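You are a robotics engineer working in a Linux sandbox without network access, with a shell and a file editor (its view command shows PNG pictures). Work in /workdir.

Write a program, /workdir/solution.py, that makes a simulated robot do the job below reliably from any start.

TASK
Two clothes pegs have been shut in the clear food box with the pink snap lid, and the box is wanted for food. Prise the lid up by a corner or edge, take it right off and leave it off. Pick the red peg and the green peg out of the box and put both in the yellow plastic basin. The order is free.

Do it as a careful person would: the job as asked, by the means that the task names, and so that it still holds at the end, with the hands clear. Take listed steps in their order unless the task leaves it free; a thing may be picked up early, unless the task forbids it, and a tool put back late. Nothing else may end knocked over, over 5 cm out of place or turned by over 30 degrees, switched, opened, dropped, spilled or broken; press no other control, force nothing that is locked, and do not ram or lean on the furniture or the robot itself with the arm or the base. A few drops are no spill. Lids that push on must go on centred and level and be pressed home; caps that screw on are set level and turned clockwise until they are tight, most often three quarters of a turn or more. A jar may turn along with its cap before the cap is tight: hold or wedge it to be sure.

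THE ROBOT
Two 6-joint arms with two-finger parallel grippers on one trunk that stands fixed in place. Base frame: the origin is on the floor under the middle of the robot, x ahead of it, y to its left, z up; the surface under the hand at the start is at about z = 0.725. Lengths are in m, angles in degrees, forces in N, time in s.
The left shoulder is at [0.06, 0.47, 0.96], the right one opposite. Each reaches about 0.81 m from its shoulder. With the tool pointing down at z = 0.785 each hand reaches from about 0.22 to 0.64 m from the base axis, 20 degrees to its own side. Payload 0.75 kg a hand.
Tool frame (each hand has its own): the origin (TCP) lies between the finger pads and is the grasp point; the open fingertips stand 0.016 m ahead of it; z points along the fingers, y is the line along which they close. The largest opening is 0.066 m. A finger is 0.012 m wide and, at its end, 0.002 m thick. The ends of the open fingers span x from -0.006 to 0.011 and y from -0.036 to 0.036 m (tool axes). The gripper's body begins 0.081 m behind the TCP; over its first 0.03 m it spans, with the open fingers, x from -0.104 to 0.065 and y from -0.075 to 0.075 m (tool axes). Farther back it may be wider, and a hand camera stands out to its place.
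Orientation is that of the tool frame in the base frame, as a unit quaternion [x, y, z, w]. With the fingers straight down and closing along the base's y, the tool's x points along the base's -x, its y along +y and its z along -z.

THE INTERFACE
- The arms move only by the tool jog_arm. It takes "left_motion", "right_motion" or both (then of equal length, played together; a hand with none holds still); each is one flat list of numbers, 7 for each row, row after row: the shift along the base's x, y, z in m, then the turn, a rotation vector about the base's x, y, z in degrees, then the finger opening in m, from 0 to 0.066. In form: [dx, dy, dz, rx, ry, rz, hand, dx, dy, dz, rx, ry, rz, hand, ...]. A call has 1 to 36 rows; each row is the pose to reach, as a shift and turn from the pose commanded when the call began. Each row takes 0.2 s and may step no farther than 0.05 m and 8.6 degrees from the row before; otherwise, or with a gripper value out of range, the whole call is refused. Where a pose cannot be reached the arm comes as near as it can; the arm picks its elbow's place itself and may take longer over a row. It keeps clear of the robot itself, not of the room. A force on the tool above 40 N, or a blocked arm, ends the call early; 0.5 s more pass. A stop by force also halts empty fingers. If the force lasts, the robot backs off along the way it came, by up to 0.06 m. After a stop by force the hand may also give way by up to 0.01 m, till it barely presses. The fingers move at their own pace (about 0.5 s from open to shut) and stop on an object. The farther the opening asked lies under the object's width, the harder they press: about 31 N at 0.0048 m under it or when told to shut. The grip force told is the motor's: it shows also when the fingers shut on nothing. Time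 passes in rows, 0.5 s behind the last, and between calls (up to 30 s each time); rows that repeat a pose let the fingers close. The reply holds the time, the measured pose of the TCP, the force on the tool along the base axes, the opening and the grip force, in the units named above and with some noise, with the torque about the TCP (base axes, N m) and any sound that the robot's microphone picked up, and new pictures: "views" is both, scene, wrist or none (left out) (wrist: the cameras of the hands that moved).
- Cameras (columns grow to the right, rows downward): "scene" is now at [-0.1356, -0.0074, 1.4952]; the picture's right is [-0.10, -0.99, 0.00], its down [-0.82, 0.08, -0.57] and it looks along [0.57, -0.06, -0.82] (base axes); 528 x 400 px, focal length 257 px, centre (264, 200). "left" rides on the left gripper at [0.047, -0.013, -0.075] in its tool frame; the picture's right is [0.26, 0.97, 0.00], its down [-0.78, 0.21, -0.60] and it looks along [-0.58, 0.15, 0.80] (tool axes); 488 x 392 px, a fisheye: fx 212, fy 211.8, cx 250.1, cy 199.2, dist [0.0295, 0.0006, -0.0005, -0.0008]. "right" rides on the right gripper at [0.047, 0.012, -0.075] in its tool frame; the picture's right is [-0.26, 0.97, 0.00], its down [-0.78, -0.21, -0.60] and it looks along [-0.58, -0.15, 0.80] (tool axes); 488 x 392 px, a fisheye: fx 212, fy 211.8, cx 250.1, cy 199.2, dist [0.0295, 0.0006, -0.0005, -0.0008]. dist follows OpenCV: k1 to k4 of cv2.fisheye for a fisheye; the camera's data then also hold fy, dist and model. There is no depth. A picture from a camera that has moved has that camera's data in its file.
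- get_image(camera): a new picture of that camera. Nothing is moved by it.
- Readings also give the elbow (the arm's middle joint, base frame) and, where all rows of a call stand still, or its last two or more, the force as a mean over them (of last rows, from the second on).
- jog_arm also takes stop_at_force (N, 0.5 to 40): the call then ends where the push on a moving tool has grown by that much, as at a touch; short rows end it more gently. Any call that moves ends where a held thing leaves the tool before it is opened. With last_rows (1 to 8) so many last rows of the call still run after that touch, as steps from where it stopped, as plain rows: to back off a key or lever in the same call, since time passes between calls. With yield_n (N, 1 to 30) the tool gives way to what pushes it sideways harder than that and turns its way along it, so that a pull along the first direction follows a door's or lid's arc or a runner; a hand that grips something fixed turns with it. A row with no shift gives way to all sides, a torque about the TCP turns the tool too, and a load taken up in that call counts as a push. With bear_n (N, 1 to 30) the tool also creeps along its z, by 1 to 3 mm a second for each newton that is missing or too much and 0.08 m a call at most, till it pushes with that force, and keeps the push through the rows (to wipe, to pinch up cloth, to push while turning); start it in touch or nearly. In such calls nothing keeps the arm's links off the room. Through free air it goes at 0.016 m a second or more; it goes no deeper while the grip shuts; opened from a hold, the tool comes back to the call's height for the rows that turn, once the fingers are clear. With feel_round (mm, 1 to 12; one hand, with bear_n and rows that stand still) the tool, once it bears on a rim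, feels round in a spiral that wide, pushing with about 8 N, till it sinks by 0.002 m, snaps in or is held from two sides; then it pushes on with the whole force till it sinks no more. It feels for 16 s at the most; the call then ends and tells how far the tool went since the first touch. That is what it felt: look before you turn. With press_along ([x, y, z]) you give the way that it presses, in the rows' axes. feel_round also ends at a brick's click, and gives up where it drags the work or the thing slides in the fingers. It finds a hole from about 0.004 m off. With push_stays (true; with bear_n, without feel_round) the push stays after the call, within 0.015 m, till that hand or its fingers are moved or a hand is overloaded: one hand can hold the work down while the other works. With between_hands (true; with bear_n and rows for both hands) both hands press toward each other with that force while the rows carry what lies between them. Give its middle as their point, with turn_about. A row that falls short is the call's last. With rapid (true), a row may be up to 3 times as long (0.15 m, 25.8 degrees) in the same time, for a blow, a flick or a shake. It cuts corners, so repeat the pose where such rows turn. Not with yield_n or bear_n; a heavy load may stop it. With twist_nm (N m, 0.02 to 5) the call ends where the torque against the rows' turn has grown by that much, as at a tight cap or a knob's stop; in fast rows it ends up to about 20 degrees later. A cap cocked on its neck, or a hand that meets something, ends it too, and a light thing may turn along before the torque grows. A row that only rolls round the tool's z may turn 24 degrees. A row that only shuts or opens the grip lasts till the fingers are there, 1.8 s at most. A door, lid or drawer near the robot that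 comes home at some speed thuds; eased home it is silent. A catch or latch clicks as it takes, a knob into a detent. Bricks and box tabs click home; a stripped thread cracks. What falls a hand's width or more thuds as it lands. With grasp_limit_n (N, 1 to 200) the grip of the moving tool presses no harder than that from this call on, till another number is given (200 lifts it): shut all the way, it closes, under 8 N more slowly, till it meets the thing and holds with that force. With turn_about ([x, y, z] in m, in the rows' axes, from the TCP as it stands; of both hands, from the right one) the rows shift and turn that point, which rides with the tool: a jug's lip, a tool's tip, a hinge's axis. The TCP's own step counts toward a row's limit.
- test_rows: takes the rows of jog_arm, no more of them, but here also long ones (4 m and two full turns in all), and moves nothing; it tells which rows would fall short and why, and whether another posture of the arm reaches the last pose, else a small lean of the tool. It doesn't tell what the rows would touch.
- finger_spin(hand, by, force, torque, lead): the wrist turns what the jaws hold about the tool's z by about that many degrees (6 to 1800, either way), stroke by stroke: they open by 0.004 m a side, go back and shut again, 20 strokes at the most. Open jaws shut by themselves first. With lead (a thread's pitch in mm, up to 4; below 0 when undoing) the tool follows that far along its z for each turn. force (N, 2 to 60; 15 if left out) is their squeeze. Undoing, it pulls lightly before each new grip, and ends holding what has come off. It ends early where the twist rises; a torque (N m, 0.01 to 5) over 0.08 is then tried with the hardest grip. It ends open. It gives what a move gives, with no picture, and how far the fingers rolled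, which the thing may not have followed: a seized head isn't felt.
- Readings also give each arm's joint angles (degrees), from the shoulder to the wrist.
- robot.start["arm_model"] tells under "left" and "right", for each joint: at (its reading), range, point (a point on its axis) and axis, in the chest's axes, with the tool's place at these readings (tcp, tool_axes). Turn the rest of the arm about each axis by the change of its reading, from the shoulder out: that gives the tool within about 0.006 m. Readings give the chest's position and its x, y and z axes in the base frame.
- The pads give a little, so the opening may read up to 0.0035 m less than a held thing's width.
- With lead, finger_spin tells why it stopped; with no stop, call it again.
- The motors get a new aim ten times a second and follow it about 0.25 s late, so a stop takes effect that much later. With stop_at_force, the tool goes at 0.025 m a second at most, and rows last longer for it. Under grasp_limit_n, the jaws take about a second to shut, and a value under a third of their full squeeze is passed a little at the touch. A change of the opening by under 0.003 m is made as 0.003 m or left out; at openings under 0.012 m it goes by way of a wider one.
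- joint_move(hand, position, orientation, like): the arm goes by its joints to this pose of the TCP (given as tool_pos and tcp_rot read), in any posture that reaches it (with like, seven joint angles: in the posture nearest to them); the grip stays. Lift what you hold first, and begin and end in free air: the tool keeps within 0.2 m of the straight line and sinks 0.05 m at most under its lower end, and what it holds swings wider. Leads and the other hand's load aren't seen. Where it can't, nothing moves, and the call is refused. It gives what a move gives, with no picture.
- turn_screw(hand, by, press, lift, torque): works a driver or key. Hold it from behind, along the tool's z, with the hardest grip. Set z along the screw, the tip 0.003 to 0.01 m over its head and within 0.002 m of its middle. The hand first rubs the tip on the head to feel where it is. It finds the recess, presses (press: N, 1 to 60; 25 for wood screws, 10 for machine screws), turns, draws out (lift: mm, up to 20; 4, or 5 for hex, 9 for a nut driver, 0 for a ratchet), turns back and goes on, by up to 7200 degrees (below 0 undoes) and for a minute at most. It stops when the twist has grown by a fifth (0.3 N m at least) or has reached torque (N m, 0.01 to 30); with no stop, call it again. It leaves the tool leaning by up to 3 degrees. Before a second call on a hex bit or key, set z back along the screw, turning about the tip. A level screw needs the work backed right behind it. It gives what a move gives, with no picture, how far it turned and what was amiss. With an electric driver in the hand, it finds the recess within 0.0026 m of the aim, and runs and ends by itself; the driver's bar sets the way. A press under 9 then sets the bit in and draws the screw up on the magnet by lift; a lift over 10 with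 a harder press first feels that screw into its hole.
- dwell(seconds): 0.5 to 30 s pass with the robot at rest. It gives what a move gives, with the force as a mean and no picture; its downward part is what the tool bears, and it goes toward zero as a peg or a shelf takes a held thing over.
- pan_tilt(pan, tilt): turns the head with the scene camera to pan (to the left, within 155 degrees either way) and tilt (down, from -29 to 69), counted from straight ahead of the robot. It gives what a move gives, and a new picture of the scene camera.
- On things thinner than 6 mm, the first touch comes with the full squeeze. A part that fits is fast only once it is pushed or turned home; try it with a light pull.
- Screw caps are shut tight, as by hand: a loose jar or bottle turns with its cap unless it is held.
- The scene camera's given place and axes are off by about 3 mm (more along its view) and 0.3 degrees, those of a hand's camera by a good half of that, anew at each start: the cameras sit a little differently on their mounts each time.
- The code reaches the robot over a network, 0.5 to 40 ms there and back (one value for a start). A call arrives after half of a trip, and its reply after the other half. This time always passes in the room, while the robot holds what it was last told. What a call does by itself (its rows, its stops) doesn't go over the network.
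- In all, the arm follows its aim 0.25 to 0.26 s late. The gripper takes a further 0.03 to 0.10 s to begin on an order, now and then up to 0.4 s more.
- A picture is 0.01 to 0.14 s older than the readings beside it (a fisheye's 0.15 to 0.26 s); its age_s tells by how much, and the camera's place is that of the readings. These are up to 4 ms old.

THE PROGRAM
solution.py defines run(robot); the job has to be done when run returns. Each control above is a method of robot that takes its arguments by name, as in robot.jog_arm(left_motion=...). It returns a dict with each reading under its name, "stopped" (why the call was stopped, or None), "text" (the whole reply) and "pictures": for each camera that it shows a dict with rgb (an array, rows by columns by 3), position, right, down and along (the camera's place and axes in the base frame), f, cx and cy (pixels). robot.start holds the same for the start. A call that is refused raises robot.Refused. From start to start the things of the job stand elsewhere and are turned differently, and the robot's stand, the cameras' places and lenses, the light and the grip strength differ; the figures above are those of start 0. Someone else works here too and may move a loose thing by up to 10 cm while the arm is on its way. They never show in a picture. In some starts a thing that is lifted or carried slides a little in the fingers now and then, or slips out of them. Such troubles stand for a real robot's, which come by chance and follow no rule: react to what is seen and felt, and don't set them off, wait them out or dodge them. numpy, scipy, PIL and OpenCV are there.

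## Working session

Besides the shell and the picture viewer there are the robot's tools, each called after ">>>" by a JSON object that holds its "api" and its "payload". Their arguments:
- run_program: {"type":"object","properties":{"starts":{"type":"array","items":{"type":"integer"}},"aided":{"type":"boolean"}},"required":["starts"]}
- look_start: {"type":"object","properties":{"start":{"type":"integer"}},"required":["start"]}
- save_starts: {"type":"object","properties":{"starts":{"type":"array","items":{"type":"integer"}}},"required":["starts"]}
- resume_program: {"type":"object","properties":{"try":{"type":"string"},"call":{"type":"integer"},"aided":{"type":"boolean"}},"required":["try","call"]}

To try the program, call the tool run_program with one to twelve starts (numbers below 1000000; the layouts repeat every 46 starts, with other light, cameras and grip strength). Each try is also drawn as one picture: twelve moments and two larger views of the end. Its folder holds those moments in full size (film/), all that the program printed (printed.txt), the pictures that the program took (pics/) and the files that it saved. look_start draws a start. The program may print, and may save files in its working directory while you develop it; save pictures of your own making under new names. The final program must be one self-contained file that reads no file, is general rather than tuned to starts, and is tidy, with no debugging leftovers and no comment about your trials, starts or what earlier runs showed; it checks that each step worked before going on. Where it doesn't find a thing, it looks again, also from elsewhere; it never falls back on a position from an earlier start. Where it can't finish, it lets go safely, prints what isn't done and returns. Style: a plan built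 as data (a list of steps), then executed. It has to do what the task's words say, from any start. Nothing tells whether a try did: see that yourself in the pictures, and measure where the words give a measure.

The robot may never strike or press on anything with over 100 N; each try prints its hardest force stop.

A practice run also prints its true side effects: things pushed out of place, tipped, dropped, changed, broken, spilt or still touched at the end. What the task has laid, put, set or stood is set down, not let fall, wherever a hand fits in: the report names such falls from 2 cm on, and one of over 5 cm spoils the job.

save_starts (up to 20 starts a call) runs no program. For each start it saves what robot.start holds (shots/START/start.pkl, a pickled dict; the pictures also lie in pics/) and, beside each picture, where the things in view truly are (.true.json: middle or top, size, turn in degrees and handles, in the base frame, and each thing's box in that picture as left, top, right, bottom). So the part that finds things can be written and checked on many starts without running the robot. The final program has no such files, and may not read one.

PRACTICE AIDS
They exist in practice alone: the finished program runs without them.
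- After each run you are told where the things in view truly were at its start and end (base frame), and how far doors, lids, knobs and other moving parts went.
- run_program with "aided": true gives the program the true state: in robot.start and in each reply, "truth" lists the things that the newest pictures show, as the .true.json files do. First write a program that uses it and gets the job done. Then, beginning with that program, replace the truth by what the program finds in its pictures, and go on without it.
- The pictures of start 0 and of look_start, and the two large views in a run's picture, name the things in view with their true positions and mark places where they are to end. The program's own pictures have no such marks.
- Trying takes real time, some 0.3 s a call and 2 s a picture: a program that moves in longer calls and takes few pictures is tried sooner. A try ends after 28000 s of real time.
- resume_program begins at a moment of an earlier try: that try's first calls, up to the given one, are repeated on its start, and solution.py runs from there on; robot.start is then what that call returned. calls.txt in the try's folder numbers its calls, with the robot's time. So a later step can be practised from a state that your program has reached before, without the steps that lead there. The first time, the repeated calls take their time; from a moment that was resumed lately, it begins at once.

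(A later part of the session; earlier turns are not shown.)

```bash
cd /workdir; mkdir -p dev; cat > dev/summ.py <<'E'
import json,pickle,glob
for s in range(48):
    th={}
    for c in ['scene','left','right']:
        for i,t in enumerate(json.load(open(f'shots/{s}/pics/000_{c}.true.json'))['things']):
            th[(t['name'],tuple(t['centre']))]=t
    d=pickle.load(open(f'shots/{s}/start.pkl','rb'))
    print(s,'L',d['left_tool_pos'],'R',d['right_tool_pos'],d['head pan, tilt'],d['pictures']['scene']['f'],d['pictures']['left']['f'], d['chest position'])
    for k,t in th.items():
        if 'size' in t: print('    ',t['name'],t['centre'],t['size'],t['yaw'],t['foot_top_z'])
E
python3 dev/summ.py | head -330
```

```text
0 L [0.3912, 0.1483, 0.9515] R [0.3642, -0.2057, 0.9971] [-5.9, 55.3] 256.9 212.0 [0.0, -0.0, 0.9601]
     food box [0.45, 0.02, 0.789] [0.151, 0.108, 0.057] 90.0 [0.76, 0.817]
     plastic basin [0.364, -0.228, 0.751] [0.14, 0.14, 0.051] -159.0 [0.725, 0.776]
     lid [0.45, 0.02, 0.816] [0.163, 0.116, 0.01] 90.0 [0.811, 0.821]
     round chopping board [0.47, 0.02, 0.742] [0.28, 0.28, 0.035] 90.0 [0.725, 0.76]
     clothes peg [0.651, 0.214, 0.73] [0.011, 0.062, 0.011] 90.0 [0.725, 0.736]
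1 L [0.3974, 0.2351, 0.945] R [0.3347, -0.1158, 1.0303] [-18.4, 59.2] 260.9 212.0 [-0.0001, 0.0001, 0.9599]
     food box [0.408, 0.1, 0.789] [0.151, 0.108, 0.057] 90.0 [0.76, 0.817]
     plastic basin [0.443, -0.183, 0.751] [0.14, 0.14, 0.051] 169.0 [0.725, 0.776]
     lid [0.408, 0.1, 0.816] [0.163, 0.116, 0.01] 90.0 [0.811, 0.821]
     round chopping board [0.428, 0.1, 0.742] [0.28, 0.28, 0.035] 90.0 [0.725, 0.76]
     clothes peg [0.609, 0.294, 0.73] [0.011, 0.062, 0.011] 90.0 [0.725, 0.736]
2 L [0.3906, 0.2492, 0.952] R [0.3944, -0.1395, 0.9716] [-7.3, 57.8] 203.6 212.0 [0.0, 0.0, 0.9601]
     food box [0.4, 0.109, 0.789] [0.151, 0.108, 0.057] 90.0 [0.76, 0.817]
     plastic basin [0.384, -0.127, 0.751] [0.14, 0.14, 0.051] -9.0 [0.725, 0.776]
     lid [0.4, 0.109, 0.816] [0.163, 0.116, 0.01] 90.0 [0.811, 0.821]
     round chopping board [0.42, 0.109, 0.742] [0.28, 0.28, 0.035] 90.0 [0.725, 0.76]
     clothes peg [0.601, 0.303, 0.73] [0.011, 0.062, 0.011] 90.0 [0.725, 0.736]
     tea cup [0.501, -0.519, 0.781] [0.06, 0.06, 0.045] 90.0 [0.759, 0.804]
     tea tray [0.615, -0.45, 0.742] [0.39, 0.32, 0.034] 87.0 [0.725, 0.759]
3 L [0.3331, 0.1207, 1.0422] R [0.3679, -0.1984, 0.9476] [-17.9, 38.1] 244.9 212.0 [-0.0002, 0.0, 0.9601]
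     food box [0.486, 0.05, 0.789] [0.151, 0.108, 0.057] 90.0 [0.76, 0.817]
     plastic basin [0.524, -0.233, 0.751] [0.14, 0.14, 0.051] 70.0 [0.725, 0.776]
     lid [0.486, 0.05, 0.816] [0.163, 0.116, 0.01] 90.0 [0.811, 0.821]
     round chopping board [0.506, 0.05, 0.742] [0.28, 0.28, 0.035] 90.0 [0.725, 0.76]
4 L [0.4409, 0.2783, 0.9665] R [0.3972, -0.1287, 0.9623] [-2.8, 45.3] 258.3 212.0 [-0.0, 0.0002, 0.9601]
     food box [0.4, 0.079, 0.789] [0.151, 0.108, 0.057] 90.0 [0.76, 0.817]
     plastic basin [0.579, -0.194, 0.751] [0.14, 0.14, 0.051] 103.0 [0.725, 0.776]
     lid [0.4, 0.079, 0.816] [0.163, 0.116, 0.01] 90.0 [0.811, 0.821]
     clothes peg [0.601, 0.273, 0.73] [0.011, 0.062, 0.011] 90.0 [0.725, 0.736]
     round chopping board [0.42, 0.079, 0.742] [0.28, 0.28, 0.035] 90.0 [0.725, 0.76]
5 L [0.3641, 0.2066, 1.0442] R [0.3388, -0.101, 1.0056] [14.6, 62.6] 198.4 212.0 [0.0001, -0.0002, 0.96]
     food box [0.526, 0.15, 0.789] [0.151, 0.108, 0.057] 90.0 [0.76, 0.817]
     plastic basin [0.464, -0.134, 0.751] [0.14, 0.14, 0.051] -150.0 [0.725, 0.776]
     lid [0.526, 0.15, 0.816] [0.163, 0.116, 0.01] 90.0 [0.811, 0.821]
     round chopping board [0.546, 0.15, 0.742] [0.28, 0.28, 0.035] 90.0 [0.725, 0.76]
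6 L [0.4186, 0.3922, 0.9817] R [0.3526, -0.0318, 0.9921] [-13.4, 38.2] 213.0 212.0 [0.0001, 0.0, 0.96]
     food box [0.45, 0.191, 0.789] [0.151, 0.108, 0.057] 90.0 [0.76, 0.817]
     plastic basin [0.591, -0.131, 0.751] [0.14, 0.14, 0.051] -66.0 [0.725, 0.776]
     lid [0.45, 0.191, 0.816] [0.163, 0.116, 0.01] 90.0 [0.811, 0.821]
     round chopping board [0.47, 0.191, 0.742] [0.28, 0.28, 0.035] 90.0 [0.725, 0.76]
     clothes peg [0.651, 0.385, 0.73] [0.011, 0.062, 0.011] 90.0 [0.725, 0.736]
7 L [0.4146, 0.3032, 0.9756] R [0.3521, -0.032, 0.9684] [14.8, 55.1] 197.5 212.0 [0.0001, -0.0001, 0.9598]
     food box [0.394, 0.15, 0.789] [0.151, 0.108, 0.057] 90.0 [0.76, 0.817]
     plastic basin [0.389, -0.132, 0.751] [0.14, 0.14, 0.051] -102.0 [0.725, 0.776]
     lid [0.394, 0.15, 0.816] [0.163, 0.116, 0.01] 90.0 [0.811, 0.821]
     round chopping board [0.414, 0.15, 0.742] [0.28, 0.28, 0.035] 90.0 [0.725, 0.76]
     clothes peg [0.595, 0.344, 0.73] [0.011, 0.062, 0.011] 90.0 [0.725, 0.736]
8 L [0.3179, 0.4551, 1.0489] R [0.287, 0.0309, 0.9216] [20.6, 43.7] 232.2 212.0 [-0.0, -0.0001, 0.9598]
     food box [0.4, 0.294, 0.789] [0.151, 0.108, 0.057] 90.0 [0.76, 0.817]
     plastic basin [0.409, 0.039, 0.751] [0.14, 0.14, 0.051] -100.0 [0.725, 0.776]
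     lid [0.4, 0.294, 0.816] [0.163, 0.116, 0.01] 90.0 [0.811, 0.821]
     round chopping board [0.42, 0.294, 0.742] [0.28, 0.28, 0.035] 90.0 [0.725, 0.76]
     clothes peg [0.601, 0.488, 0.73] [0.011, 0.062, 0.011] 90.0 [0.725, 0.736]
9 L [0.3243, 0.1421, 1.0361] R [0.38, -0.1743, 0.9749] [10.2, 41.5] 218.6 212.0 [-0.0, -0.0001, 0.96]
     food box [0.45, 0.095, 0.789] [0.151, 0.108, 0.057] 90.0 [0.76, 0.817]
     plastic basin [0.573, -0.227, 0.751] [0.14, 0.14, 0.051] 160.0 [0.725, 0.776]
     lid [0.45, 0.095, 0.816] [0.163, 0.116, 0.01] 90.0 [0.811, 0.821]
     round chopping board [0.47, 0.095, 0.742] [0.28, 0.28, 0.035] 90.0 [0.725, 0.76]
10 L [0.471, 0.2787, 0.9579] R [0.4068, -0.0945, 0.944] [8.5, 42.7] 230.6 212.0 [0.0, -0.0001, 0.9601]
     food box [0.526, 0.1, 0.789] [0.151, 0.108, 0.057] 90.0 [0.76, 0.817]
     plastic basin [0.456, -0.176, 0.751] [0.14, 0.14, 0.051] -143.0 [0.725, 0.776]
     lid [0.526, 0.1, 0.816] [0.163, 0.116, 0.01] 90.0 [0.811, 0.821]
     round chopping board [0.546, 0.1, 0.742] [0.28, 0.28, 0.035] 90.0 [0.725, 0.76]
     clothes peg [0.727, 0.294, 0.73] [0.011, 0.062, 0.011] 90.0 [0.725, 0.736]
11 L [0.3707, 0.4429, 0.9663] R [0.2885, 0.0192, 0.9624] [12.2, 47.6] 254.0 212.0 [-0.0001, -0.0001, 0.9602]
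     food box [0.4, 0.236, 0.789] [0.151, 0.108, 0.057] 90.0 [0.76, 0.817]
     plastic basin [0.463, -0.121, 0.751] [0.14, 0.14, 0.051] 15.0 [0.725, 0.776]
     lid [0.4, 0.236, 0.816] [0.163, 0.116, 0.01] 90.0 [0.811, 0.821]
     round chopping board [0.42, 0.236, 0.742] [0.28, 0.28, 0.035] 90.0 [0.725, 0.76]
     clothes peg [0.601, 0.43, 0.73] [0.011, 0.062, 0.011] 90.0 [0.725, 0.736]
12 L [0.3518, 0.3374, 1.0157] R [0.2864, 0.0402, 0.9542] [8.0, 47.2] 233.2 212.0 [-0.0, -0.0001, 0.9601]
     food box [0.4, 0.246, 0.789] [0.151, 0.108, 0.057] 90.0 [0.76, 0.817]
     plastic basin [0.352, -0.042, 0.751] [0.14, 0.14, 0.051] 116.0 [0.725, 0.776]
     lid [0.4, 0.246, 0.816] [0.163, 0.116, 0.01] 90.0 [0.811, 0.821]
     round chopping board [0.42, 0.246, 0.742] [0.28, 0.28, 0.035] 90.0 [0.725, 0.76]
     clothes peg [0.601, 0.44, 0.73] [0.011, 0.062, 0.011] 90.0 [0.725, 0.736]
13 L [0.3157, 0.1597, 1.0471] R [0.3356, -0.1125, 0.977] [6.6, 44.3] 198.3 212.0 [-0.0, 0.0001, 0.9599]
     food box [0.416, 0.05, 0.789] [0.151, 0.108, 0.057] 90.0 [0.76, 0.817]
     plastic basin [0.529, -0.24, 0.751] [0.14, 0.14, 0.051] -21.0 [0.725, 0.776]
     lid [0.416, 0.05, 0.816] [0.163, 0.116, 0.01] 90.0 [0.811, 0.821]
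     round chopping board [0.436, 0.05, 0.742] [0.28, 0.28, 0.035] 90.0 [0.725, 0.76]
     clothes peg [0.617, 0.244, 0.73] [0.011, 0.062, 0.011] 90.0 [0.725, 0.736]
14 L [0.3219, 0.1471, 1.0229] R [0.2807, -0.0721, 1.0207] [-1.3, 39.4] 222.0 212.0 [-0.0001, 0.0001, 0.9599]
     food box [0.513, 0.1, 0.789] [0.151, 0.108, 0.057] 90.0 [0.76, 0.817]
     plastic basin [0.572, -0.186, 0.751] [0.14, 0.14, 0.051] -117.0 [0.725, 0.776]
     lid [0.513, 0.1, 0.816] [0.163, 0.116, 0.01] 90.0 [0.811, 0.821]
     round chopping board [0.533, 0.1, 0.742] [0.28, 0.28, 0.035] 90.0 [0.725, 0.76]
15 L [0.4601, 0.2813, 0.9907] R [0.3493, -0.0553, 0.9927] [-13.9, 53.3] 226.9 212.0 [-0.0002, -0.0001, 0.96]
     food box [0.45, 0.148, 0.789] [0.151, 0.108, 0.057] 90.0 [0.76, 0.817]
     plastic basin [0.574, -0.135, 0.751] [0.14, 0.14, 0.051] -125.0 [0.725, 0.776]
     lid [0.45, 0.148, 0.816] [0.163, 0.116, 0.01] 90.0 [0.811, 0.821]
     round chopping board [0.47, 0.148, 0.742] [0.28, 0.28, 0.035] 90.0 [0.725, 0.76]
     clothes peg [0.651, 0.342, 0.73] [0.011, 0.062, 0.011] 90.0 [0.725, 0.736]
16 L [0.3965, 0.2513, 1.0399] R [0.285, -0.0484, 0.9235] [3.2, 44.3] 255.6 212.0 [-0.0, 0.0, 0.9602]
     food box [0.4, 0.149, 0.789] [0.151, 0.108, 0.057] 90.0 [0.76, 0.817]
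     plastic basin [0.517, -0.109, 0.751] [0.14, 0.14, 0.051] -10.0 [0.725, 0.776]
     lid [0.4, 0.149, 0.816] [0.163, 0.116, 0.01] 90.0 [0.811, 0.821]
     round chopping board [0.42, 0.149, 0.742] [0.28, 0.28, 0.035] 90.0 [0.725, 0.76]
     clothes peg [0.601, 0.343, 0.73] [0.011, 0.062, 0.011] 90.0 [0.725, 0.736]
17 L [0.397, 0.2454, 1.0351] R [0.2844, -0.0535, 0.9531] [-10.2, 50.0] 256.7 212.0 [-0.0, -0.0, 0.9599]
     food box [0.539, 0.15, 0.789] [0.151, 0.108, 0.057] 90.0 [0.76, 0.817]
     plastic basin [0.482, -0.103, 0.751] [0.14, 0.14, 0.051] -72.0 [0.725, 0.776]
     lid [0.539, 0.15, 0.816] [0.163, 0.116, 0.01] 90.0 [0.811, 0.821]
     round chopping board [0.559, 0.15, 0.742] [0.28, 0.28, 0.035] 90.0 [0.725, 0.76]
18 L [0.3572, 0.2177, 1.0518] R [0.3402, -0.0971, 0.9987] [-3.3, 42.8] 243.4 212.0 [0.0002, 0.0, 0.9599]
     food box [0.554, 0.1, 0.789] [0.151, 0.108, 0.057] 90.0 [0.76, 0.817]
     plastic basin [0.521, -0.196, 0.751] [0.14, 0.14, 0.051] -13.0 [0.725, 0.776]
     lid [0.554, 0.1, 0.816] [0.163, 0.116, 0.01] 90.0 [0.811, 0.821]
     round chopping board [0.574, 0.1, 0.742] [0.28, 0.28, 0.035] 90.0 [0.725, 0.76]
19 L [0.3847, 0.3178, 1.0278] R [0.288, -0.0368, 1.0517] [-7.1, 42.1] 215.6 212.0 [0.0001, -0.0, 0.96]
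     food box [0.4, 0.229, 0.789] [0.151, 0.108, 0.057] 90.0 [0.76, 0.817]
     plastic basin [0.49, -0.127, 0.751] [0.14, 0.14, 0.051] 97.0 [0.725, 0.776]
     lid [0.4, 0.229, 0.816] [0.163, 0.116, 0.01] 90.0 [0.811, 0.821]
     round chopping board [0.42, 0.229, 0.742] [0.28, 0.28, 0.035] 90.0 [0.725, 0.76]
     clothes peg [0.601, 0.423, 0.73] [0.011, 0.062, 0.011] 90.0 [0.725, 0.736]
20 L [0.3759, 0.1825, 0.9843] R [0.3442, -0.0808, 0.9691] [9.9, 57.8] 218.4 212.0 [-0.0, 0.0, 0.96]
     food box [0.501, 0.1, 0.789] [0.151, 0.108, 0.057] 90.0 [0.76, 0.817]
     plastic basin [0.553, -0.188, 0.751] [0.14, 0.14, 0.051] -82.0 [0.725, 0.776]
     lid [0.501, 0.1, 0.816] [0.163, 0.116, 0.01] 90.0 [0.811, 0.821]
     round chopping board [0.521, 0.1, 0.742] [0.28, 0.28, 0.035] 90.0 [0.725, 0.76]
     clothes peg [0.702, 0.294, 0.73] [0.011, 0.062, 0.011] 90.0 [0.725, 0.736]
21 L [0.4173, 0.2568, 0.9832] R [0.3461, -0.0741, 0.9907] [5.4, 42.5] 269.2 212.0 [0.0, -0.0001, 0.9601]
     food box [0.51, 0.15, 0.789] [0.151, 0.108, 0.057] 90.0 [0.76, 0.817]
     plastic basin [0.541, -0.077, 0.751] [0.14, 0.14, 0.051] 93.0 [0.725, 0.776]
     lid [0.51, 0.15, 0.816] [0.163, 0.116, 0.01] 90.0 [0.811, 0.821]
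     round chopping board [0.53, 0.15, 0.742] [0.28, 0.28, 0.035] 90.0 [0.725, 0.76]
     clothes peg [0.711, 0.344, 0.73] [0.011, 0.062, 0.011] 90.0 [0.725, 0.736]
22 L [0.4014, 0.2582, 1.0262] R [0.2803, -0.0744, 1.0355] [0.7, 53.9] 250.0 212.0 [0.0, -0.0001, 0.96]
     food box [0.477, 0.1, 0.789] [0.151, 0.108, 0.057] 90.0 [0.76, 0.817]
     plastic basin [0.584, -0.196, 0.751] [0.14, 0.14, 0.051] -167.0 [0.725, 0.776]
     lid [0.477, 0.1, 0.816] [0.163, 0.116, 0.01] 90.0 [0.811, 0.821]
     round chopping board [0.497, 0.1, 0.742] [0.28, 0.28, 0.035] 90.0 [0.725, 0.76]
     clothes peg [0.678, 0.294, 0.73] [0.011, 0.062, 0.011] 90.0 [0.725, 0.736]
23 L [0.4032, 0.2084, 0.9794] R [0.3903, -0.149, 0.9606] [-3.4, 45.0] 261.1 212.0 [0.0002, 0.0001, 0.9601]
     food box [0.582, 0.1, 0.789] [0.151, 0.108, 0.057] 90.0 [0.76, 0.817]
     plastic basin [0.651, -0.167, 0.751] [0.14, 0.14, 0.051] 65.0 [0.725, 0.776]
     lid [0.582, 0.1, 0.816] [0.163, 0.116, 0.01] 90.0 [0.811, 0.821]
     round chopping board [0.602, 0.1, 0.742] [0.28, 0.28, 0.035] 90.0 [0.725, 0.76]
24 L [0.3416, 0.2417, 0.9976] R [0.2832, -0.0599, 0.9616] [7.7, 61.8] 224.2 212.0 [0.0001, -0.0001, 0.96]
     food box [0.405, 0.15, 0.789] [0.151, 0.108, 0.057] 90.0 [0.76, 0.817]
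     plastic basin [0.448, -0.129, 0.751] [0.14, 0.14, 0.051] 41.0 [0.725, 0.776]
     lid [0.405, 0.15, 0.816] [0.163, 0.116, 0.01] 90.0 [0.811, 0.821]
     round chopping board [0.425, 0.15, 0.742] [0.28, 0.28, 0.035] 90.0 [0.725, 0.76]
     clothes peg [0.606, 0.344, 0.73] [0.011, 0.062, 0.011] 90.0 [0.725, 0.736]
25 L [0.3813, 0.1722, 0.981] R [0.3775, -0.1796, 0.9877] [-6.2, 46.0] 272.6 212.0 [0.0, -0.0, 0.96]
     food box [0.4, 0.017, 0.789] [0.151, 0.108, 0.057] 90.0 [0.76, 0.817]
     plastic basin [0.547, -0.244, 0.751] [0.14, 0.14, 0.051] 97.0 [0.725, 0.776]
     lid [0.4, 0.017, 0.816] [0.163, 0.116, 0.01] 90.0 [0.811, 0.821]
     round chopping board [0.42, 0.017, 0.742] [0.28, 0.28, 0.035] 90.0 [0.725, 0.76]
     clothes peg [0.601, 0.211, 0.73] [0.011, 0.062, 0.011] 90.0 [0.725, 0.736]
26 L [0.404, 0.1904, 0.9591] R [0.3204, -0.1516, 1.0247] [-0.1, 52.1] 237.0 212.0 [0.0, -0.0001, 0.9602]
     food box [0.45, 0.086, 0.789] [0.151, 0.108, 0.057] 90.0 [0.76, 0.817]
     plastic basin [0.605, -0.202, 0.751] [0.14, 0.14, 0.051] -26.0 [0.725, 0.776]
     lid [0.45, 0.086, 0.816] [0.163, 0.116, 0.01] 90.0 [0.811, 0.821]
     round chopping board [0.47, 0.086, 0.742] [0.28, 0.28, 0.035] 90.0 [0.725, 0.76]
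     clothes peg [0.651, 0.28, 0.73] [0.011, 0.062, 0.011] 90.0 [0.725, 0.736]
27 L [0.3599, 0.3205, 0.9621] R [0.2883, -0.0246, 0.9455] [-10.0, 49.0] 207.7 212.0 [-0.0001, -0.0001, 0.9599]
     food box [0.4, 0.184, 0.789] [0.151, 0.108, 0.057] 90.0 [0.76, 0.817]
     plastic basin [0.404, -0.126, 0.751] [0.14, 0.14, 0.051] -113.0 [0.725, 0.776]
     lid [0.4, 0.184, 0.816] [0.163, 0.116, 0.01] 90.0 [0.811, 0.821]
     round chopping board [0.42, 0.184, 0.742] [0.28, 0.28, 0.035] 90.0 [0.725, 0.76]
     clothes peg [0.601, 0.378, 0.73] [0.011, 0.062, 0.011] 90.0 [0.725, 0.736]
28 L [0.3866, 0.4295, 0.963] R [0.3517, -0.0386, 0.9717] [4.6, 52.2] 217.0 212.0 [-0.0, 0.0001, 0.9599]
     food box [0.45, 0.236, 0.789] [0.151, 0.108, 0.057] 90.0 [0.76, 0.817]
     plastic basin [0.455, -0.056, 0.751] [0.14, 0.14, 0.051] -170.0 [0.725, 0.776]
     lid [0.45, 0.236, 0.816] [0.163, 0.116, 0.01] 90.0 [0.811, 0.821]
     round chopping board [0.47, 0.236, 0.742] [0.28, 0.28, 0.035] 90.0 [0.725, 0.76]
     clothes peg [0.651, 0.43, 0.73] [0.011, 0.062, 0.011] 90.0 [0.725, 0.736]
29 L [0.3945, 0.2038, 0.9968] R [0.3852, -0.1626, 0.9866] [7.7, 63.3] 200.5 212.0 [-0.0001, 0.0001, 0.9599]
     food box [0.494, 0.1, 0.789] [0.151, 0.108, 0.057] 90.0 [0.76, 0.817]
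     plastic basin [0.42, -0.184, 0.751] [0.14, 0.14, 0.051] 20.0 [0.725, 0.776]
     lid [0.494, 0.1, 0.816] [0.163, 0.116, 0.01] 90.0 [0.811, 0.821]
     round chopping board [0.514, 0.1, 0.742] [0.28, 0.28, 0.035] 90.0 [0.725, 0.76]
     clothes peg [0.695, 0.294, 0.73] [0.011, 0.062, 0.011] 90.0 [0.725, 0.736]
30 L [0.325, 0.14, 1.0391] R [0.3996, -0.122, 0.9688] [6.5, 61.9] 252.9 212.0 [-0.0001, -0.0, 0.96]
     food box [0.4, 0.073, 0.789] [0.151, 0.108, 0.057] 90.0 [0.76, 0.817]
     plastic basin [0.375, -0.177, 0.751] [0.14, 0.14, 0.051] 11.0 [0.725, 0.776]
     lid [0.4, 0.073, 0.816] [0.163, 0.116, 0.01] 90.0 [0.811, 0.821]
     round chopping board [0.42, 0.073, 0.742] [0.28, 0.28, 0.035] 90.0 [0.725, 0.76]
     clothes peg [0.601, 0.267, 0.73] [0.011, 0.062, 0.011] 90.0 [0.725, 0.736]
31 L [0.4331, 0.4102, 1.0028] R [0.2873, -0.0384, 1.0402] [8.4, 58.9] 268.2 212.0 [-0.0001, 0.0001, 0.9598]
     food box [0.45, 0.224, 0.789] [0.151, 0.108, 0.057] 90.0 [0.76, 0.817]
     plastic basin [0.441, -0.134, 0.751] [0.14, 0.14, 0.051] 108.0 [0.725, 0.776]
     lid [0.45, 0.224, 0.816] [0.163, 0.116, 0.01] 90.0 [0.811, 0.821]
     round chopping board [0.47, 0.224, 0.742] [0.28, 0.28, 0.035] 90.0 [0.725, 0.76]
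     clothes peg [0.651, 0.418, 0.73] [0.011, 0.062, 0.011] 90.0 [0.725, 0.736]
32 L [0.3523, 0.431, 1.0386] R [0.3521, -0.0353, 0.9614] [-9.5, 45.2] 230.2 212.0 [0.0, -0.0, 0.96]
     food box [0.4, 0.223, 0.789] [0.151, 0.108, 0.057] 90.0 [0.76, 0.817]
     plastic basin [0.402, -0.079, 0.751] [0.14, 0.14, 0.051] 141.0 [0.725, 0.776]
     lid [0.4, 0.223, 0.816] [0.163, 0.116, 0.01] 90.0 [0.811, 0.821]
     round chopping board [0.42, 0.223, 0.742] [0.28, 0.28, 0.035] 90.0 [0.725, 0.76]
     clothes peg [0.601, 0.417, 0.73] [0.011, 0.062, 0.011] 90.0 [0.725, 0.736]
33 L [0.3657, 0.2032, 1.0222] R [0.3416, -0.091, 0.9934] [-14.2, 58.9] 207.9 212.0 [0.0002, -0.0001, 0.9599]
     food box [0.47, 0.1, 0.789] [0.151, 0.108, 0.057] 90.0 [0.76, 0.817]
     plastic basin [0.619, -0.163, 0.751] [0.14, 0.14, 0.051] -105.0 [0.725, 0.776]
     lid [0.47, 0.1, 0.816] [0.163, 0.116, 0.01] 90.0 [0.811, 0.821]
     round chopping board [0.49, 0.1, 0.742] [0.28, 0.28, 0.035] 90.0 [0.725, 0.76]
     clothes peg [0.671, 0.294, 0.73] [0.011, 0.062, 0.011] 90.0 [0.725, 0.736]
34 L [0.3978, 0.4196, 0.9744] R [0.2856, 0.0429, 0.9208] [32.2, 48.5] 245.1 212.0 [0.0001, 0.0, 0.9599]
     food box [0.4, 0.331, 0.789] [0.151, 0.108, 0.057] 90.0 [0.76, 0.817]
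     plastic basin [0.36, 0.072, 0.751] [0.14, 0.14, 0.051] -71.0 [0.725, 0.776]
     lid [0.4, 0.331, 0.816] [0.163, 0.116, 0.01] 90.0 [0.811, 0.821]
     round chopping board [0.42, 0.331, 0.742] [0.28, 0.28, 0.035] 90.0 [0.725, 0.76]
     clothes peg [0.601, 0.525, 0.73] [0.011, 0.062, 0.011] 90.0 [0.725, 0.736]
35 L [0.3794, 0.2414, 1.0478] R [0.3904, -0.1488, 0.9527] [10.1, 48.7] 238.0 212.0 [-0.0, 0.0001, 0.9599]
     food box [0.49, 0.1, 0.789] [0.151, 0.108, 0.057] 90.0 [0.76, 0.817]
     plastic basin [0.483, -0.178, 0.751] [0.14, 0.14, 0.051] 26.0 [0.725, 0.776]
     lid [0.49, 0.1, 0.816] [0.163, 0.116, 0.01] 90.0 [0.811, 0.821]
     round chopping board [0.51, 0.1, 0.742] [0.28, 0.28, 0.035] 90.0 [0.725, 0.76]
     tea tray [0.565, -0.5, 0.742] [0.39, 0.32, 0.034] 87.0 [0.725, 0.759]
36 L [0.3406, 0.4314, 1.043] R [0.2888, 0.0154, 0.922] [14.9, 54.6] 238.0 212.0 [0.0, 0.0001, 0.9601]
     food box [0.4, 0.336, 0.789] [0.151, 0.108, 0.057] 90.0 [0.76, 0.817]
     plastic basin [0.483, -0.014, 0.751] [0.14, 0.14, 0.051] -139.0 [0.725, 0.776]
     lid [0.4, 0.336, 0.816] [0.163, 0.116, 0.01] 90.0 [0.811, 0.821]
     round chopping board [0.42, 0.336, 0.742] [0.28, 0.28, 0.035] 90.0 [0.725, 0.76]
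     clothes peg [0.601, 0.53, 0.73] [0.011, 0.062, 0.011] 90.0 [0.725, 0.736]
37 L [0.427, 0.2589, 1.0044] R [0.2794, -0.078, 1.0515] [7.6, 65.5] 208.1 212.0 [-0.0002, -0.0001, 0.9601]
     food box [0.462, 0.1, 0.789] [0.151, 0.108, 0.057] 90.0 [0.76, 0.817]
     plastic basin [0.393, -0.144, 0.751] [0.14, 0.14, 0.051] 68.0 [0.725, 0.776]
     lid [0.462, 0.1, 0.816] [0.163, 0.116, 0.01] 90.0 [0.811, 0.821]
     round chopping board [0.482, 0.1, 0.742] [0.28, 0.28, 0.035] 90.0 [0.725, 0.76]
     clothes peg [0.663, 0.294, 0.73] [0.011, 0.062, 0.011] 90.0 [0.725, 0.736]
38 L [0.3515, 0.4586, 0.9562] R [0.2878, 0.0285, 0.9453] [9.4, 40.4] 269.4 212.0 [-0.0002, -0.0, 0.96]
     food box [0.4, 0.275, 0.789] [0.151, 0.108, 0.057] 90.0 [0.76, 0.817]
     plastic basin [0.531, 0.001, 0.751] [0.14, 0.14, 0.051] -5.0 [0.725, 0.776]
     lid [0.4, 0.275, 0.816] [0.163, 0.116, 0.01] 90.0 [0.811, 0.821]
     round chopping board [0.42, 0.275, 0.742] [0.28, 0.28, 0.035] 90.0 [0.725, 0.76]
     clothes peg [0.601, 0.469, 0.73] [0.011, 0.062, 0.011] 90.0 [0.725, 0.736]
39 L [0.4189, 0.3579, 1.0432] R [0.2837, -0.0587, 0.9531] [5.0, 43.7] 258.6 212.0 [-0.0001, -0.0001, 0.96]
     food box [0.437, 0.15, 0.789] [0.151, 0.108, 0.057] 90.0 [0.76, 0.817]
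     plastic basin [0.472, -0.133, 0.751] [0.14, 0.14, 0.051] 26.0 [0.725, 0.776]
     lid [0.437, 0.15, 0.816] [0.163, 0.116, 0.01] 90.0 [0.811, 0.821]
     round chopping board [0.457, 0.15, 0.742] [0.28, 0.28, 0.035] 90.0 [0.725, 0.76]
     clothes peg [0.638, 0.344, 0.73] [0.011, 0.062, 0.011] 90.0 [0.725, 0.736]
40 L [0.3806, 0.1732, 0.9442] R [0.3721, -0.1901, 0.9528] [-26.6, 56.3] 197.8 212.0 [0.0002, 0.0001, 0.96]
     food box [0.463, 0.05, 0.789] [0.151, 0.108, 0.057] 90.0 [0.76, 0.817]
     plastic basin [0.388, -0.2, 0.751] [0.14, 0.14, 0.051] 19.0 [0.725, 0.776]
     lid [0.463, 0.05, 0.816] [0.163, 0.116, 0.01] 90.0 [0.811, 0.821]
     round chopping board [0.483, 0.05, 0.742] [0.28, 0.28, 0.035] 90.0 [0.725, 0.76]
     clothes peg [0.664, 0.244, 0.73] [0.011, 0.062, 0.011] 90.0 [0.725, 0.736]
41 L [0.3558, 0.2202, 1.0539] R [0.3455, -0.0779, 1.0027] [-19.2, 53.7] 247.6 212.0 [-0.0001, -0.0001, 0.96]
     food box [0.486, 0.1, 0.789] [0.151, 0.108, 0.057] 90.0 [0.76, 0.817]
     plastic basin [0.499, -0.193, 0.751] [0.14, 0.14, 0.051] 169.0 [0.725, 0.776]
     lid [0.486, 0.1, 0.816] [0.163, 0.116, 0.01] 90.0 [0.811, 0.821]
     round chopping board [0.506, 0.1, 0.742] [0.28, 0.28, 0.035] 90.0 [0.725, 0.76]
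42 L [0.3399, 0.2437, 1.0486] R [0.288, -0.023, 0.9222] [-7.1, 58.5] 237.8 212.0 [0.0, 0.0001, 0.96]
     food box [0.45, 0.163, 0.789] [0.151, 0.108, 0.057] 90.0 [0.76, 0.817]
     plastic basin [0.394, -0.124, 0.751] [0.14, 0.14, 0.051] -143.0 [0.725, 0.776]
     lid [0.45, 0.163, 0.816] [0.163, 0.116, 0.01] 90.0 [0.811, 0.821]
     round chopping board [0.47, 0.163, 0.742] [0.28, 0.28, 0.035] 90.0 [0.725, 0.76]
43 L [0.3322, 0.1227, 1.001] R [0.3328, -0.1202, 1.025] [-8.8, 53.3] 250.5 212.0 [0.0, 0.0001, 0.96]
     food box [0.508, 0.05, 0.789] [0.151, 0.108, 0.057] 90.0 [0.76, 0.817]
     plastic basin [0.675, -0.225, 0.751] [0.14, 0.14, 0.051] -137.0 [0.725, 0.776]
     lid [0.508, 0.05, 0.816] [0.163, 0.116, 0.01] 90.0 [0.811, 0.821]
     round chopping board [0.528, 0.05, 0.742] [0.28, 0.28, 0.035] 90.0 [0.725, 0.76]
44 L [0.3375, 0.1081, 1.0394] R [0.3362, -0.1101, 1.015] [7.9, 47.5] 229.7 212.0 [0.0001, -0.0, 0.9601]
     food box [0.382, 0.05, 0.789] [0.151, 0.108, 0.057] 90.0 [0.76, 0.817]
     plastic basin [0.523, -0.214, 0.751] [0.14, 0.14, 0.051] 13.0 [0.725, 0.776]
     lid [0.382, 0.05, 0.816] [0.163, 0.116, 0.01] 90.0 [0.811, 0.821]
     round chopping board [0.402, 0.05, 0.742] [0.28, 0.28, 0.035] 90.0 [0.725, 0.76]
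     clothes peg [0.583, 0.244, 0.73] [0.011, 0.062, 0.011] 90.0 [0.725, 0.736]
45 L [0.3892, 0.3539, 0.977] R [0.3515, -0.0391, 0.9708] [2.4, 60.2] 203.1 212.0 [-0.0001, 0.0, 0.96]
     food box [0.45, 0.231, 0.789] [0.151, 0.108, 0.057] 90.0 [0.76, 0.817]
     plastic basin [0.37, -0.05, 0.751] [0.14, 0.14, 0.051] -137.0 [0.725, 0.776]
     lid [0.45, 0.231, 0.816] [0.163, 0.116, 0.01] 90.0 [0.811, 0.821]
     round chopping board [0.47, 0.231, 0.742] [0.28, 0.28, 0.035] 90.0 [0.725, 0.76]
     clothes peg [0.651, 0.425, 0.73] [0.011, 0.062, 0.011] 90.0 [0.725, 0.736]
46 L [0.3342, 0.1176, 1.043] R [0.381, -0.1715, 0.9554] [-21.5, 59.1] 234.4 212.0 [-0.0, -0.0001, 0.9601]
     food box [0.45, 0.02, 0.789] [0.151, 0.108, 0.057] 90.0 [0.76, 0.817]
     plastic basin [0.364, -0.228, 0.751] [0.14, 0.14, 0.051] -159.0 [0.725, 0.776]
     lid [0.45, 0.02, 0.816] [0.163, 0.116, 0.01] 90.0 [0.811, 0.821]
     round chopping board [0.47, 0.02, 0.742] [0.28, 0.28, 0.035] 90.0 [0.725, 0.76]
47 L [0.3634, 0.2071, 1.021] R [0.3437, -0.0839, 1.0099] [-0.5, 50.8] 250.8 212.0 [-0.0001, 0.0002, 0.9601]
     food box [0.408, 0.1, 0.789] [0.151, 0.108, 0.057] 90.0 [0.76, 0.817]
     plastic basin [0.443, -0.183, 0.751] [0.14, 0.14, 0.051] 169.0 [0.725, 0.776]
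     lid [0.408, 0.1, 0.816] [0.163, 0.116, 0.01] 90.0 [0.811, 0.821]
     round chopping board [0.428, 0.1, 0.742] [0.28, 0.28, 0.035] 90.0 [0.725, 0.76]
     clothes peg [0.609, 0.294, 0.73] [0.011, 0.062, 0.011] 90.0 [0.725, 0.736]
```

```bash
cd /workdir; cat > dev/mont.py <<'E'
import pickle,numpy as np,cv2
from PIL import Image
for g in range(4):
    ims=[]
    for s in range(g*12,g*12+12):
        d=pickle.load(open(f'shots/{s}/start.pkl','rb'))
        im=d['pictures']['scene']['rgb'][40:300].copy()
        cv2.putText(im,str(s),(5,20),0,0.7,(255,255,0),2)
        ims.append(im)
    M=np.vstack([np.hstack(ims[r*3:r*3+3]) for r in range(4)])
    Image.fromarray(M).save(f'dev/m{g}.png')
E
python3 dev/mont.py
```

```text
(no output)
```

View /workdir/dev/m0.png

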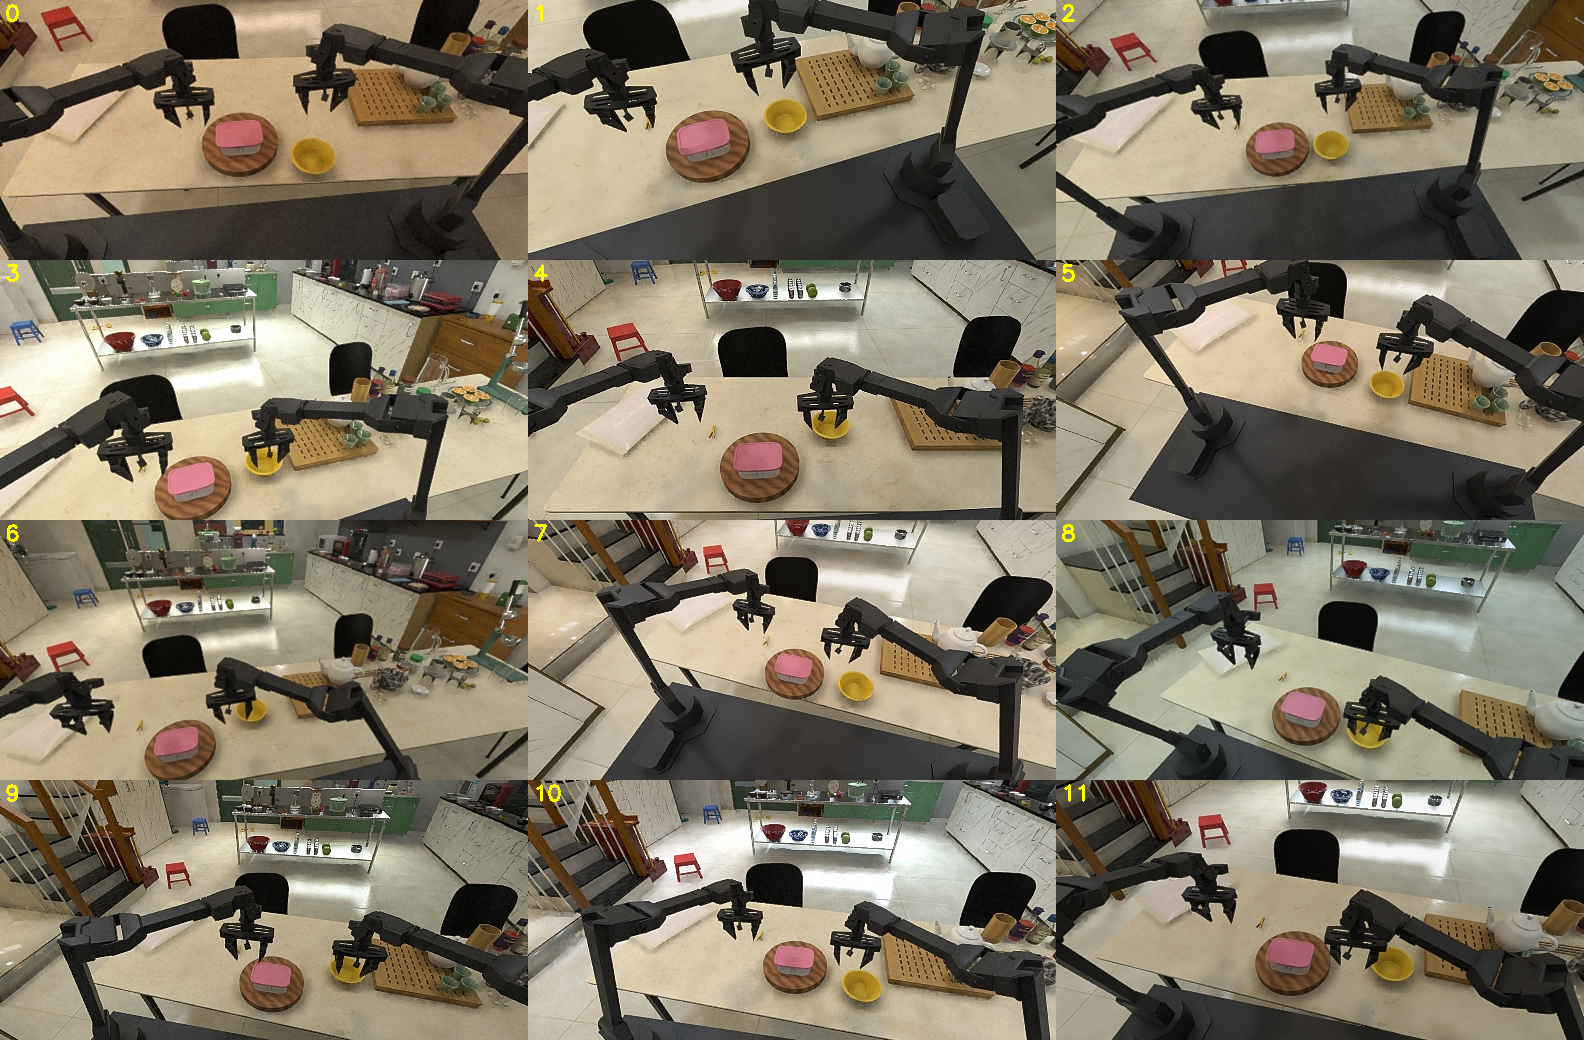

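View /workdir/dev/m2.png

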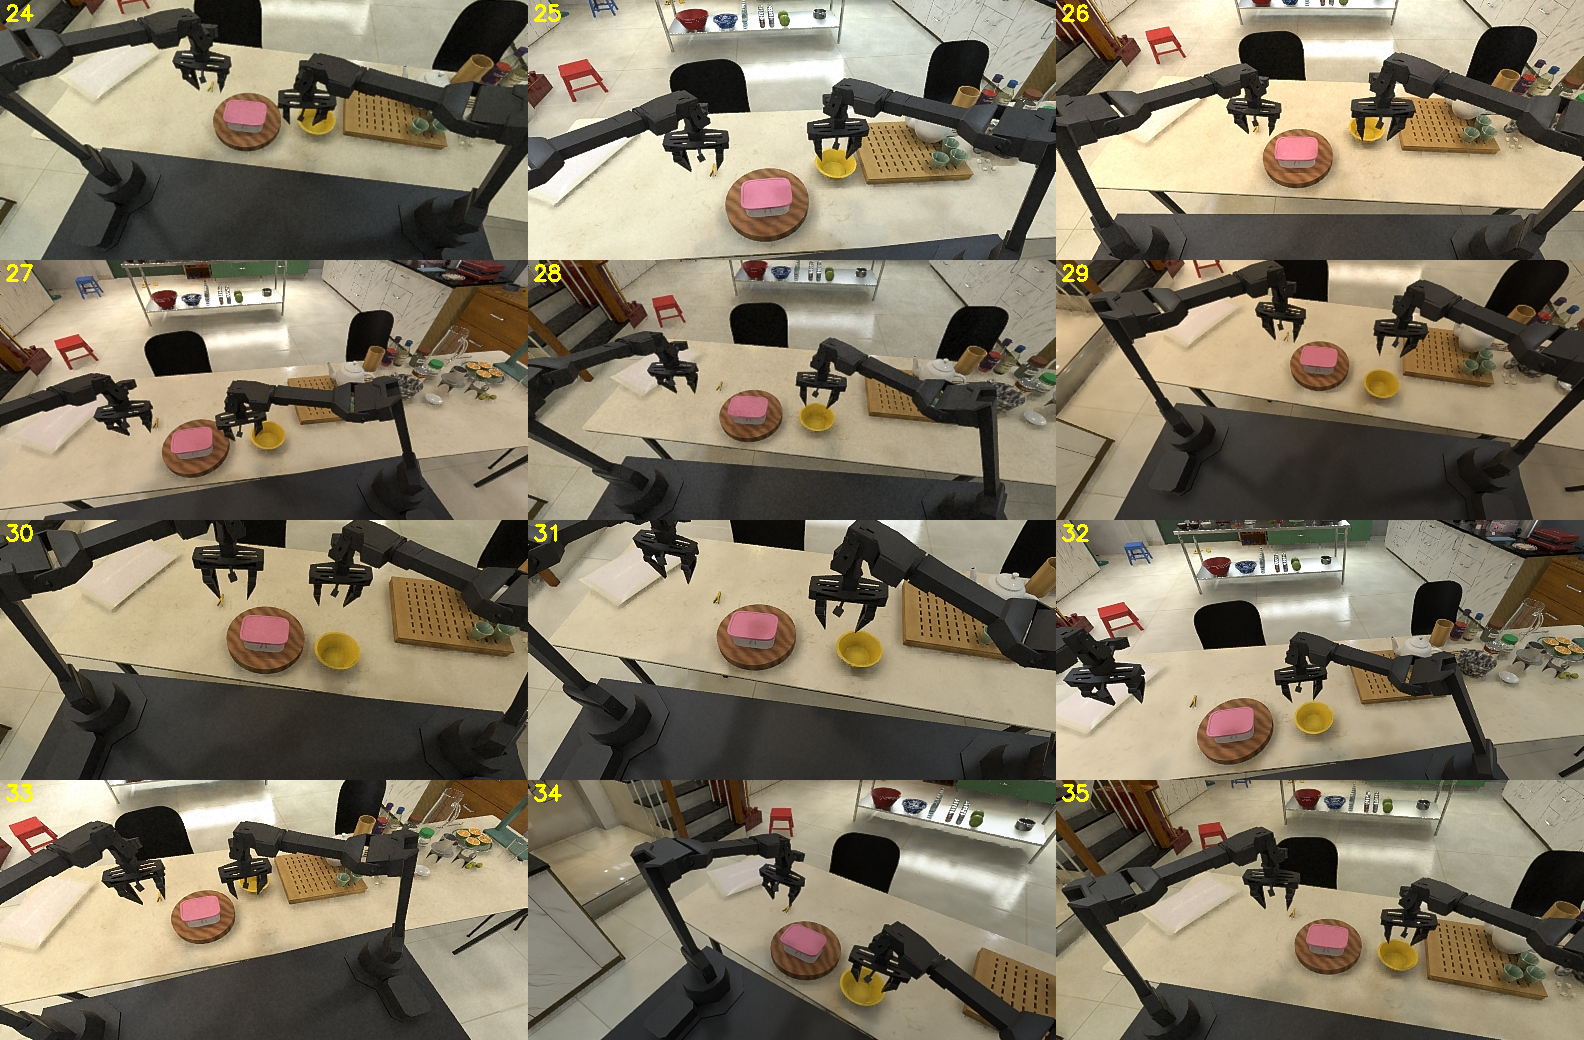

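```bash
cd /workdir; cat > dev/cam.py <<'E'
import numpy as np, json, pickle, cv2
def proj(c,P):
    P=np.atleast_2d(P)-np.array(c['position'])
    X=P@np.array(c['right']);Y=P@np.array(c['down']);Z=P@np.array(c['along'])
    if c.get('model')=='fisheye':
        r=np.hypot(X,Y)+1e-12;th=np.arctan2(r,Z);k=c['dist']
        td=th*(1+k[0]*th**2+k[1]*th**4+k[2]*th**6+k[3]*th**8)
        return np.c_[c['cx']+c['f']*td*X/r,c['cy']+c['fy']*td*Y/r]
    return np.c_[c['cx']+c['f']*X/Z,c['cy']+c['f']*Y/Z]
def truth(s):
    th={}
    for c in ['scene','left','right']:
        for t in json.load(open(f'/workdir/shots/{s}/pics/000_{c}.true.json'))['things']: th[t['name']]=t
    return th
def start(s): return pickle.load(open(f'/workdir/shots/{s}/start.pkl','rb'))
E
cat > dev/ov.py <<'E'
import sys; sys.path.insert(0,'dev')
from cam import *
from PIL import Image
rows=[]
for s in [0,3,13,30]:
    d=start(s);t=truth(s);L=t['lid']['centre']
    row=[]
    for c in ['scene','left','right']:
        p=d['pictures'][c];S=3
        im=cv2.resize(p['rgb'],None,fx=S,fy=S,interpolation=cv2.INTER_CUBIC)
        u=np.linspace(-1,1,20)
        a,b=0.058,0.0815
        pts=np.vstack([np.c_[a*u,b+0*u],np.c_[a+0*u,-b*u],np.c_[-a*u,-b+0*u],np.c_[-a+0*u,b*u]])
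        P=np.c_[pts+L[:2],np.full(len(pts),0.821)]
        q=(proj(p,P)+.5)*S
        for x,y in q: cv2.circle(im,(int(x),int(y)),1,(0,255,0),-1)
        m=q.mean(0).astype(int)
        im=cv2.copyMakeBorder(im,300,300,300,300,0)
        if c=='scene':
            row.append(cv2.resize(im[m[1]+300-90:m[1]+300+90,m[0]+300-120:m[0]+300+120],(480,360),interpolation=cv2.INTER_CUBIC))
        else: row.append(im[m[1]+300-180:m[1]+300+180,m[0]+300-240:m[0]+300+240])
    rows.append(np.hstack(row))
Image.fromarray(np.vstack(rows)).save('dev/o.png')
E
python3 dev/ov.py
```

```text
(no output)
```

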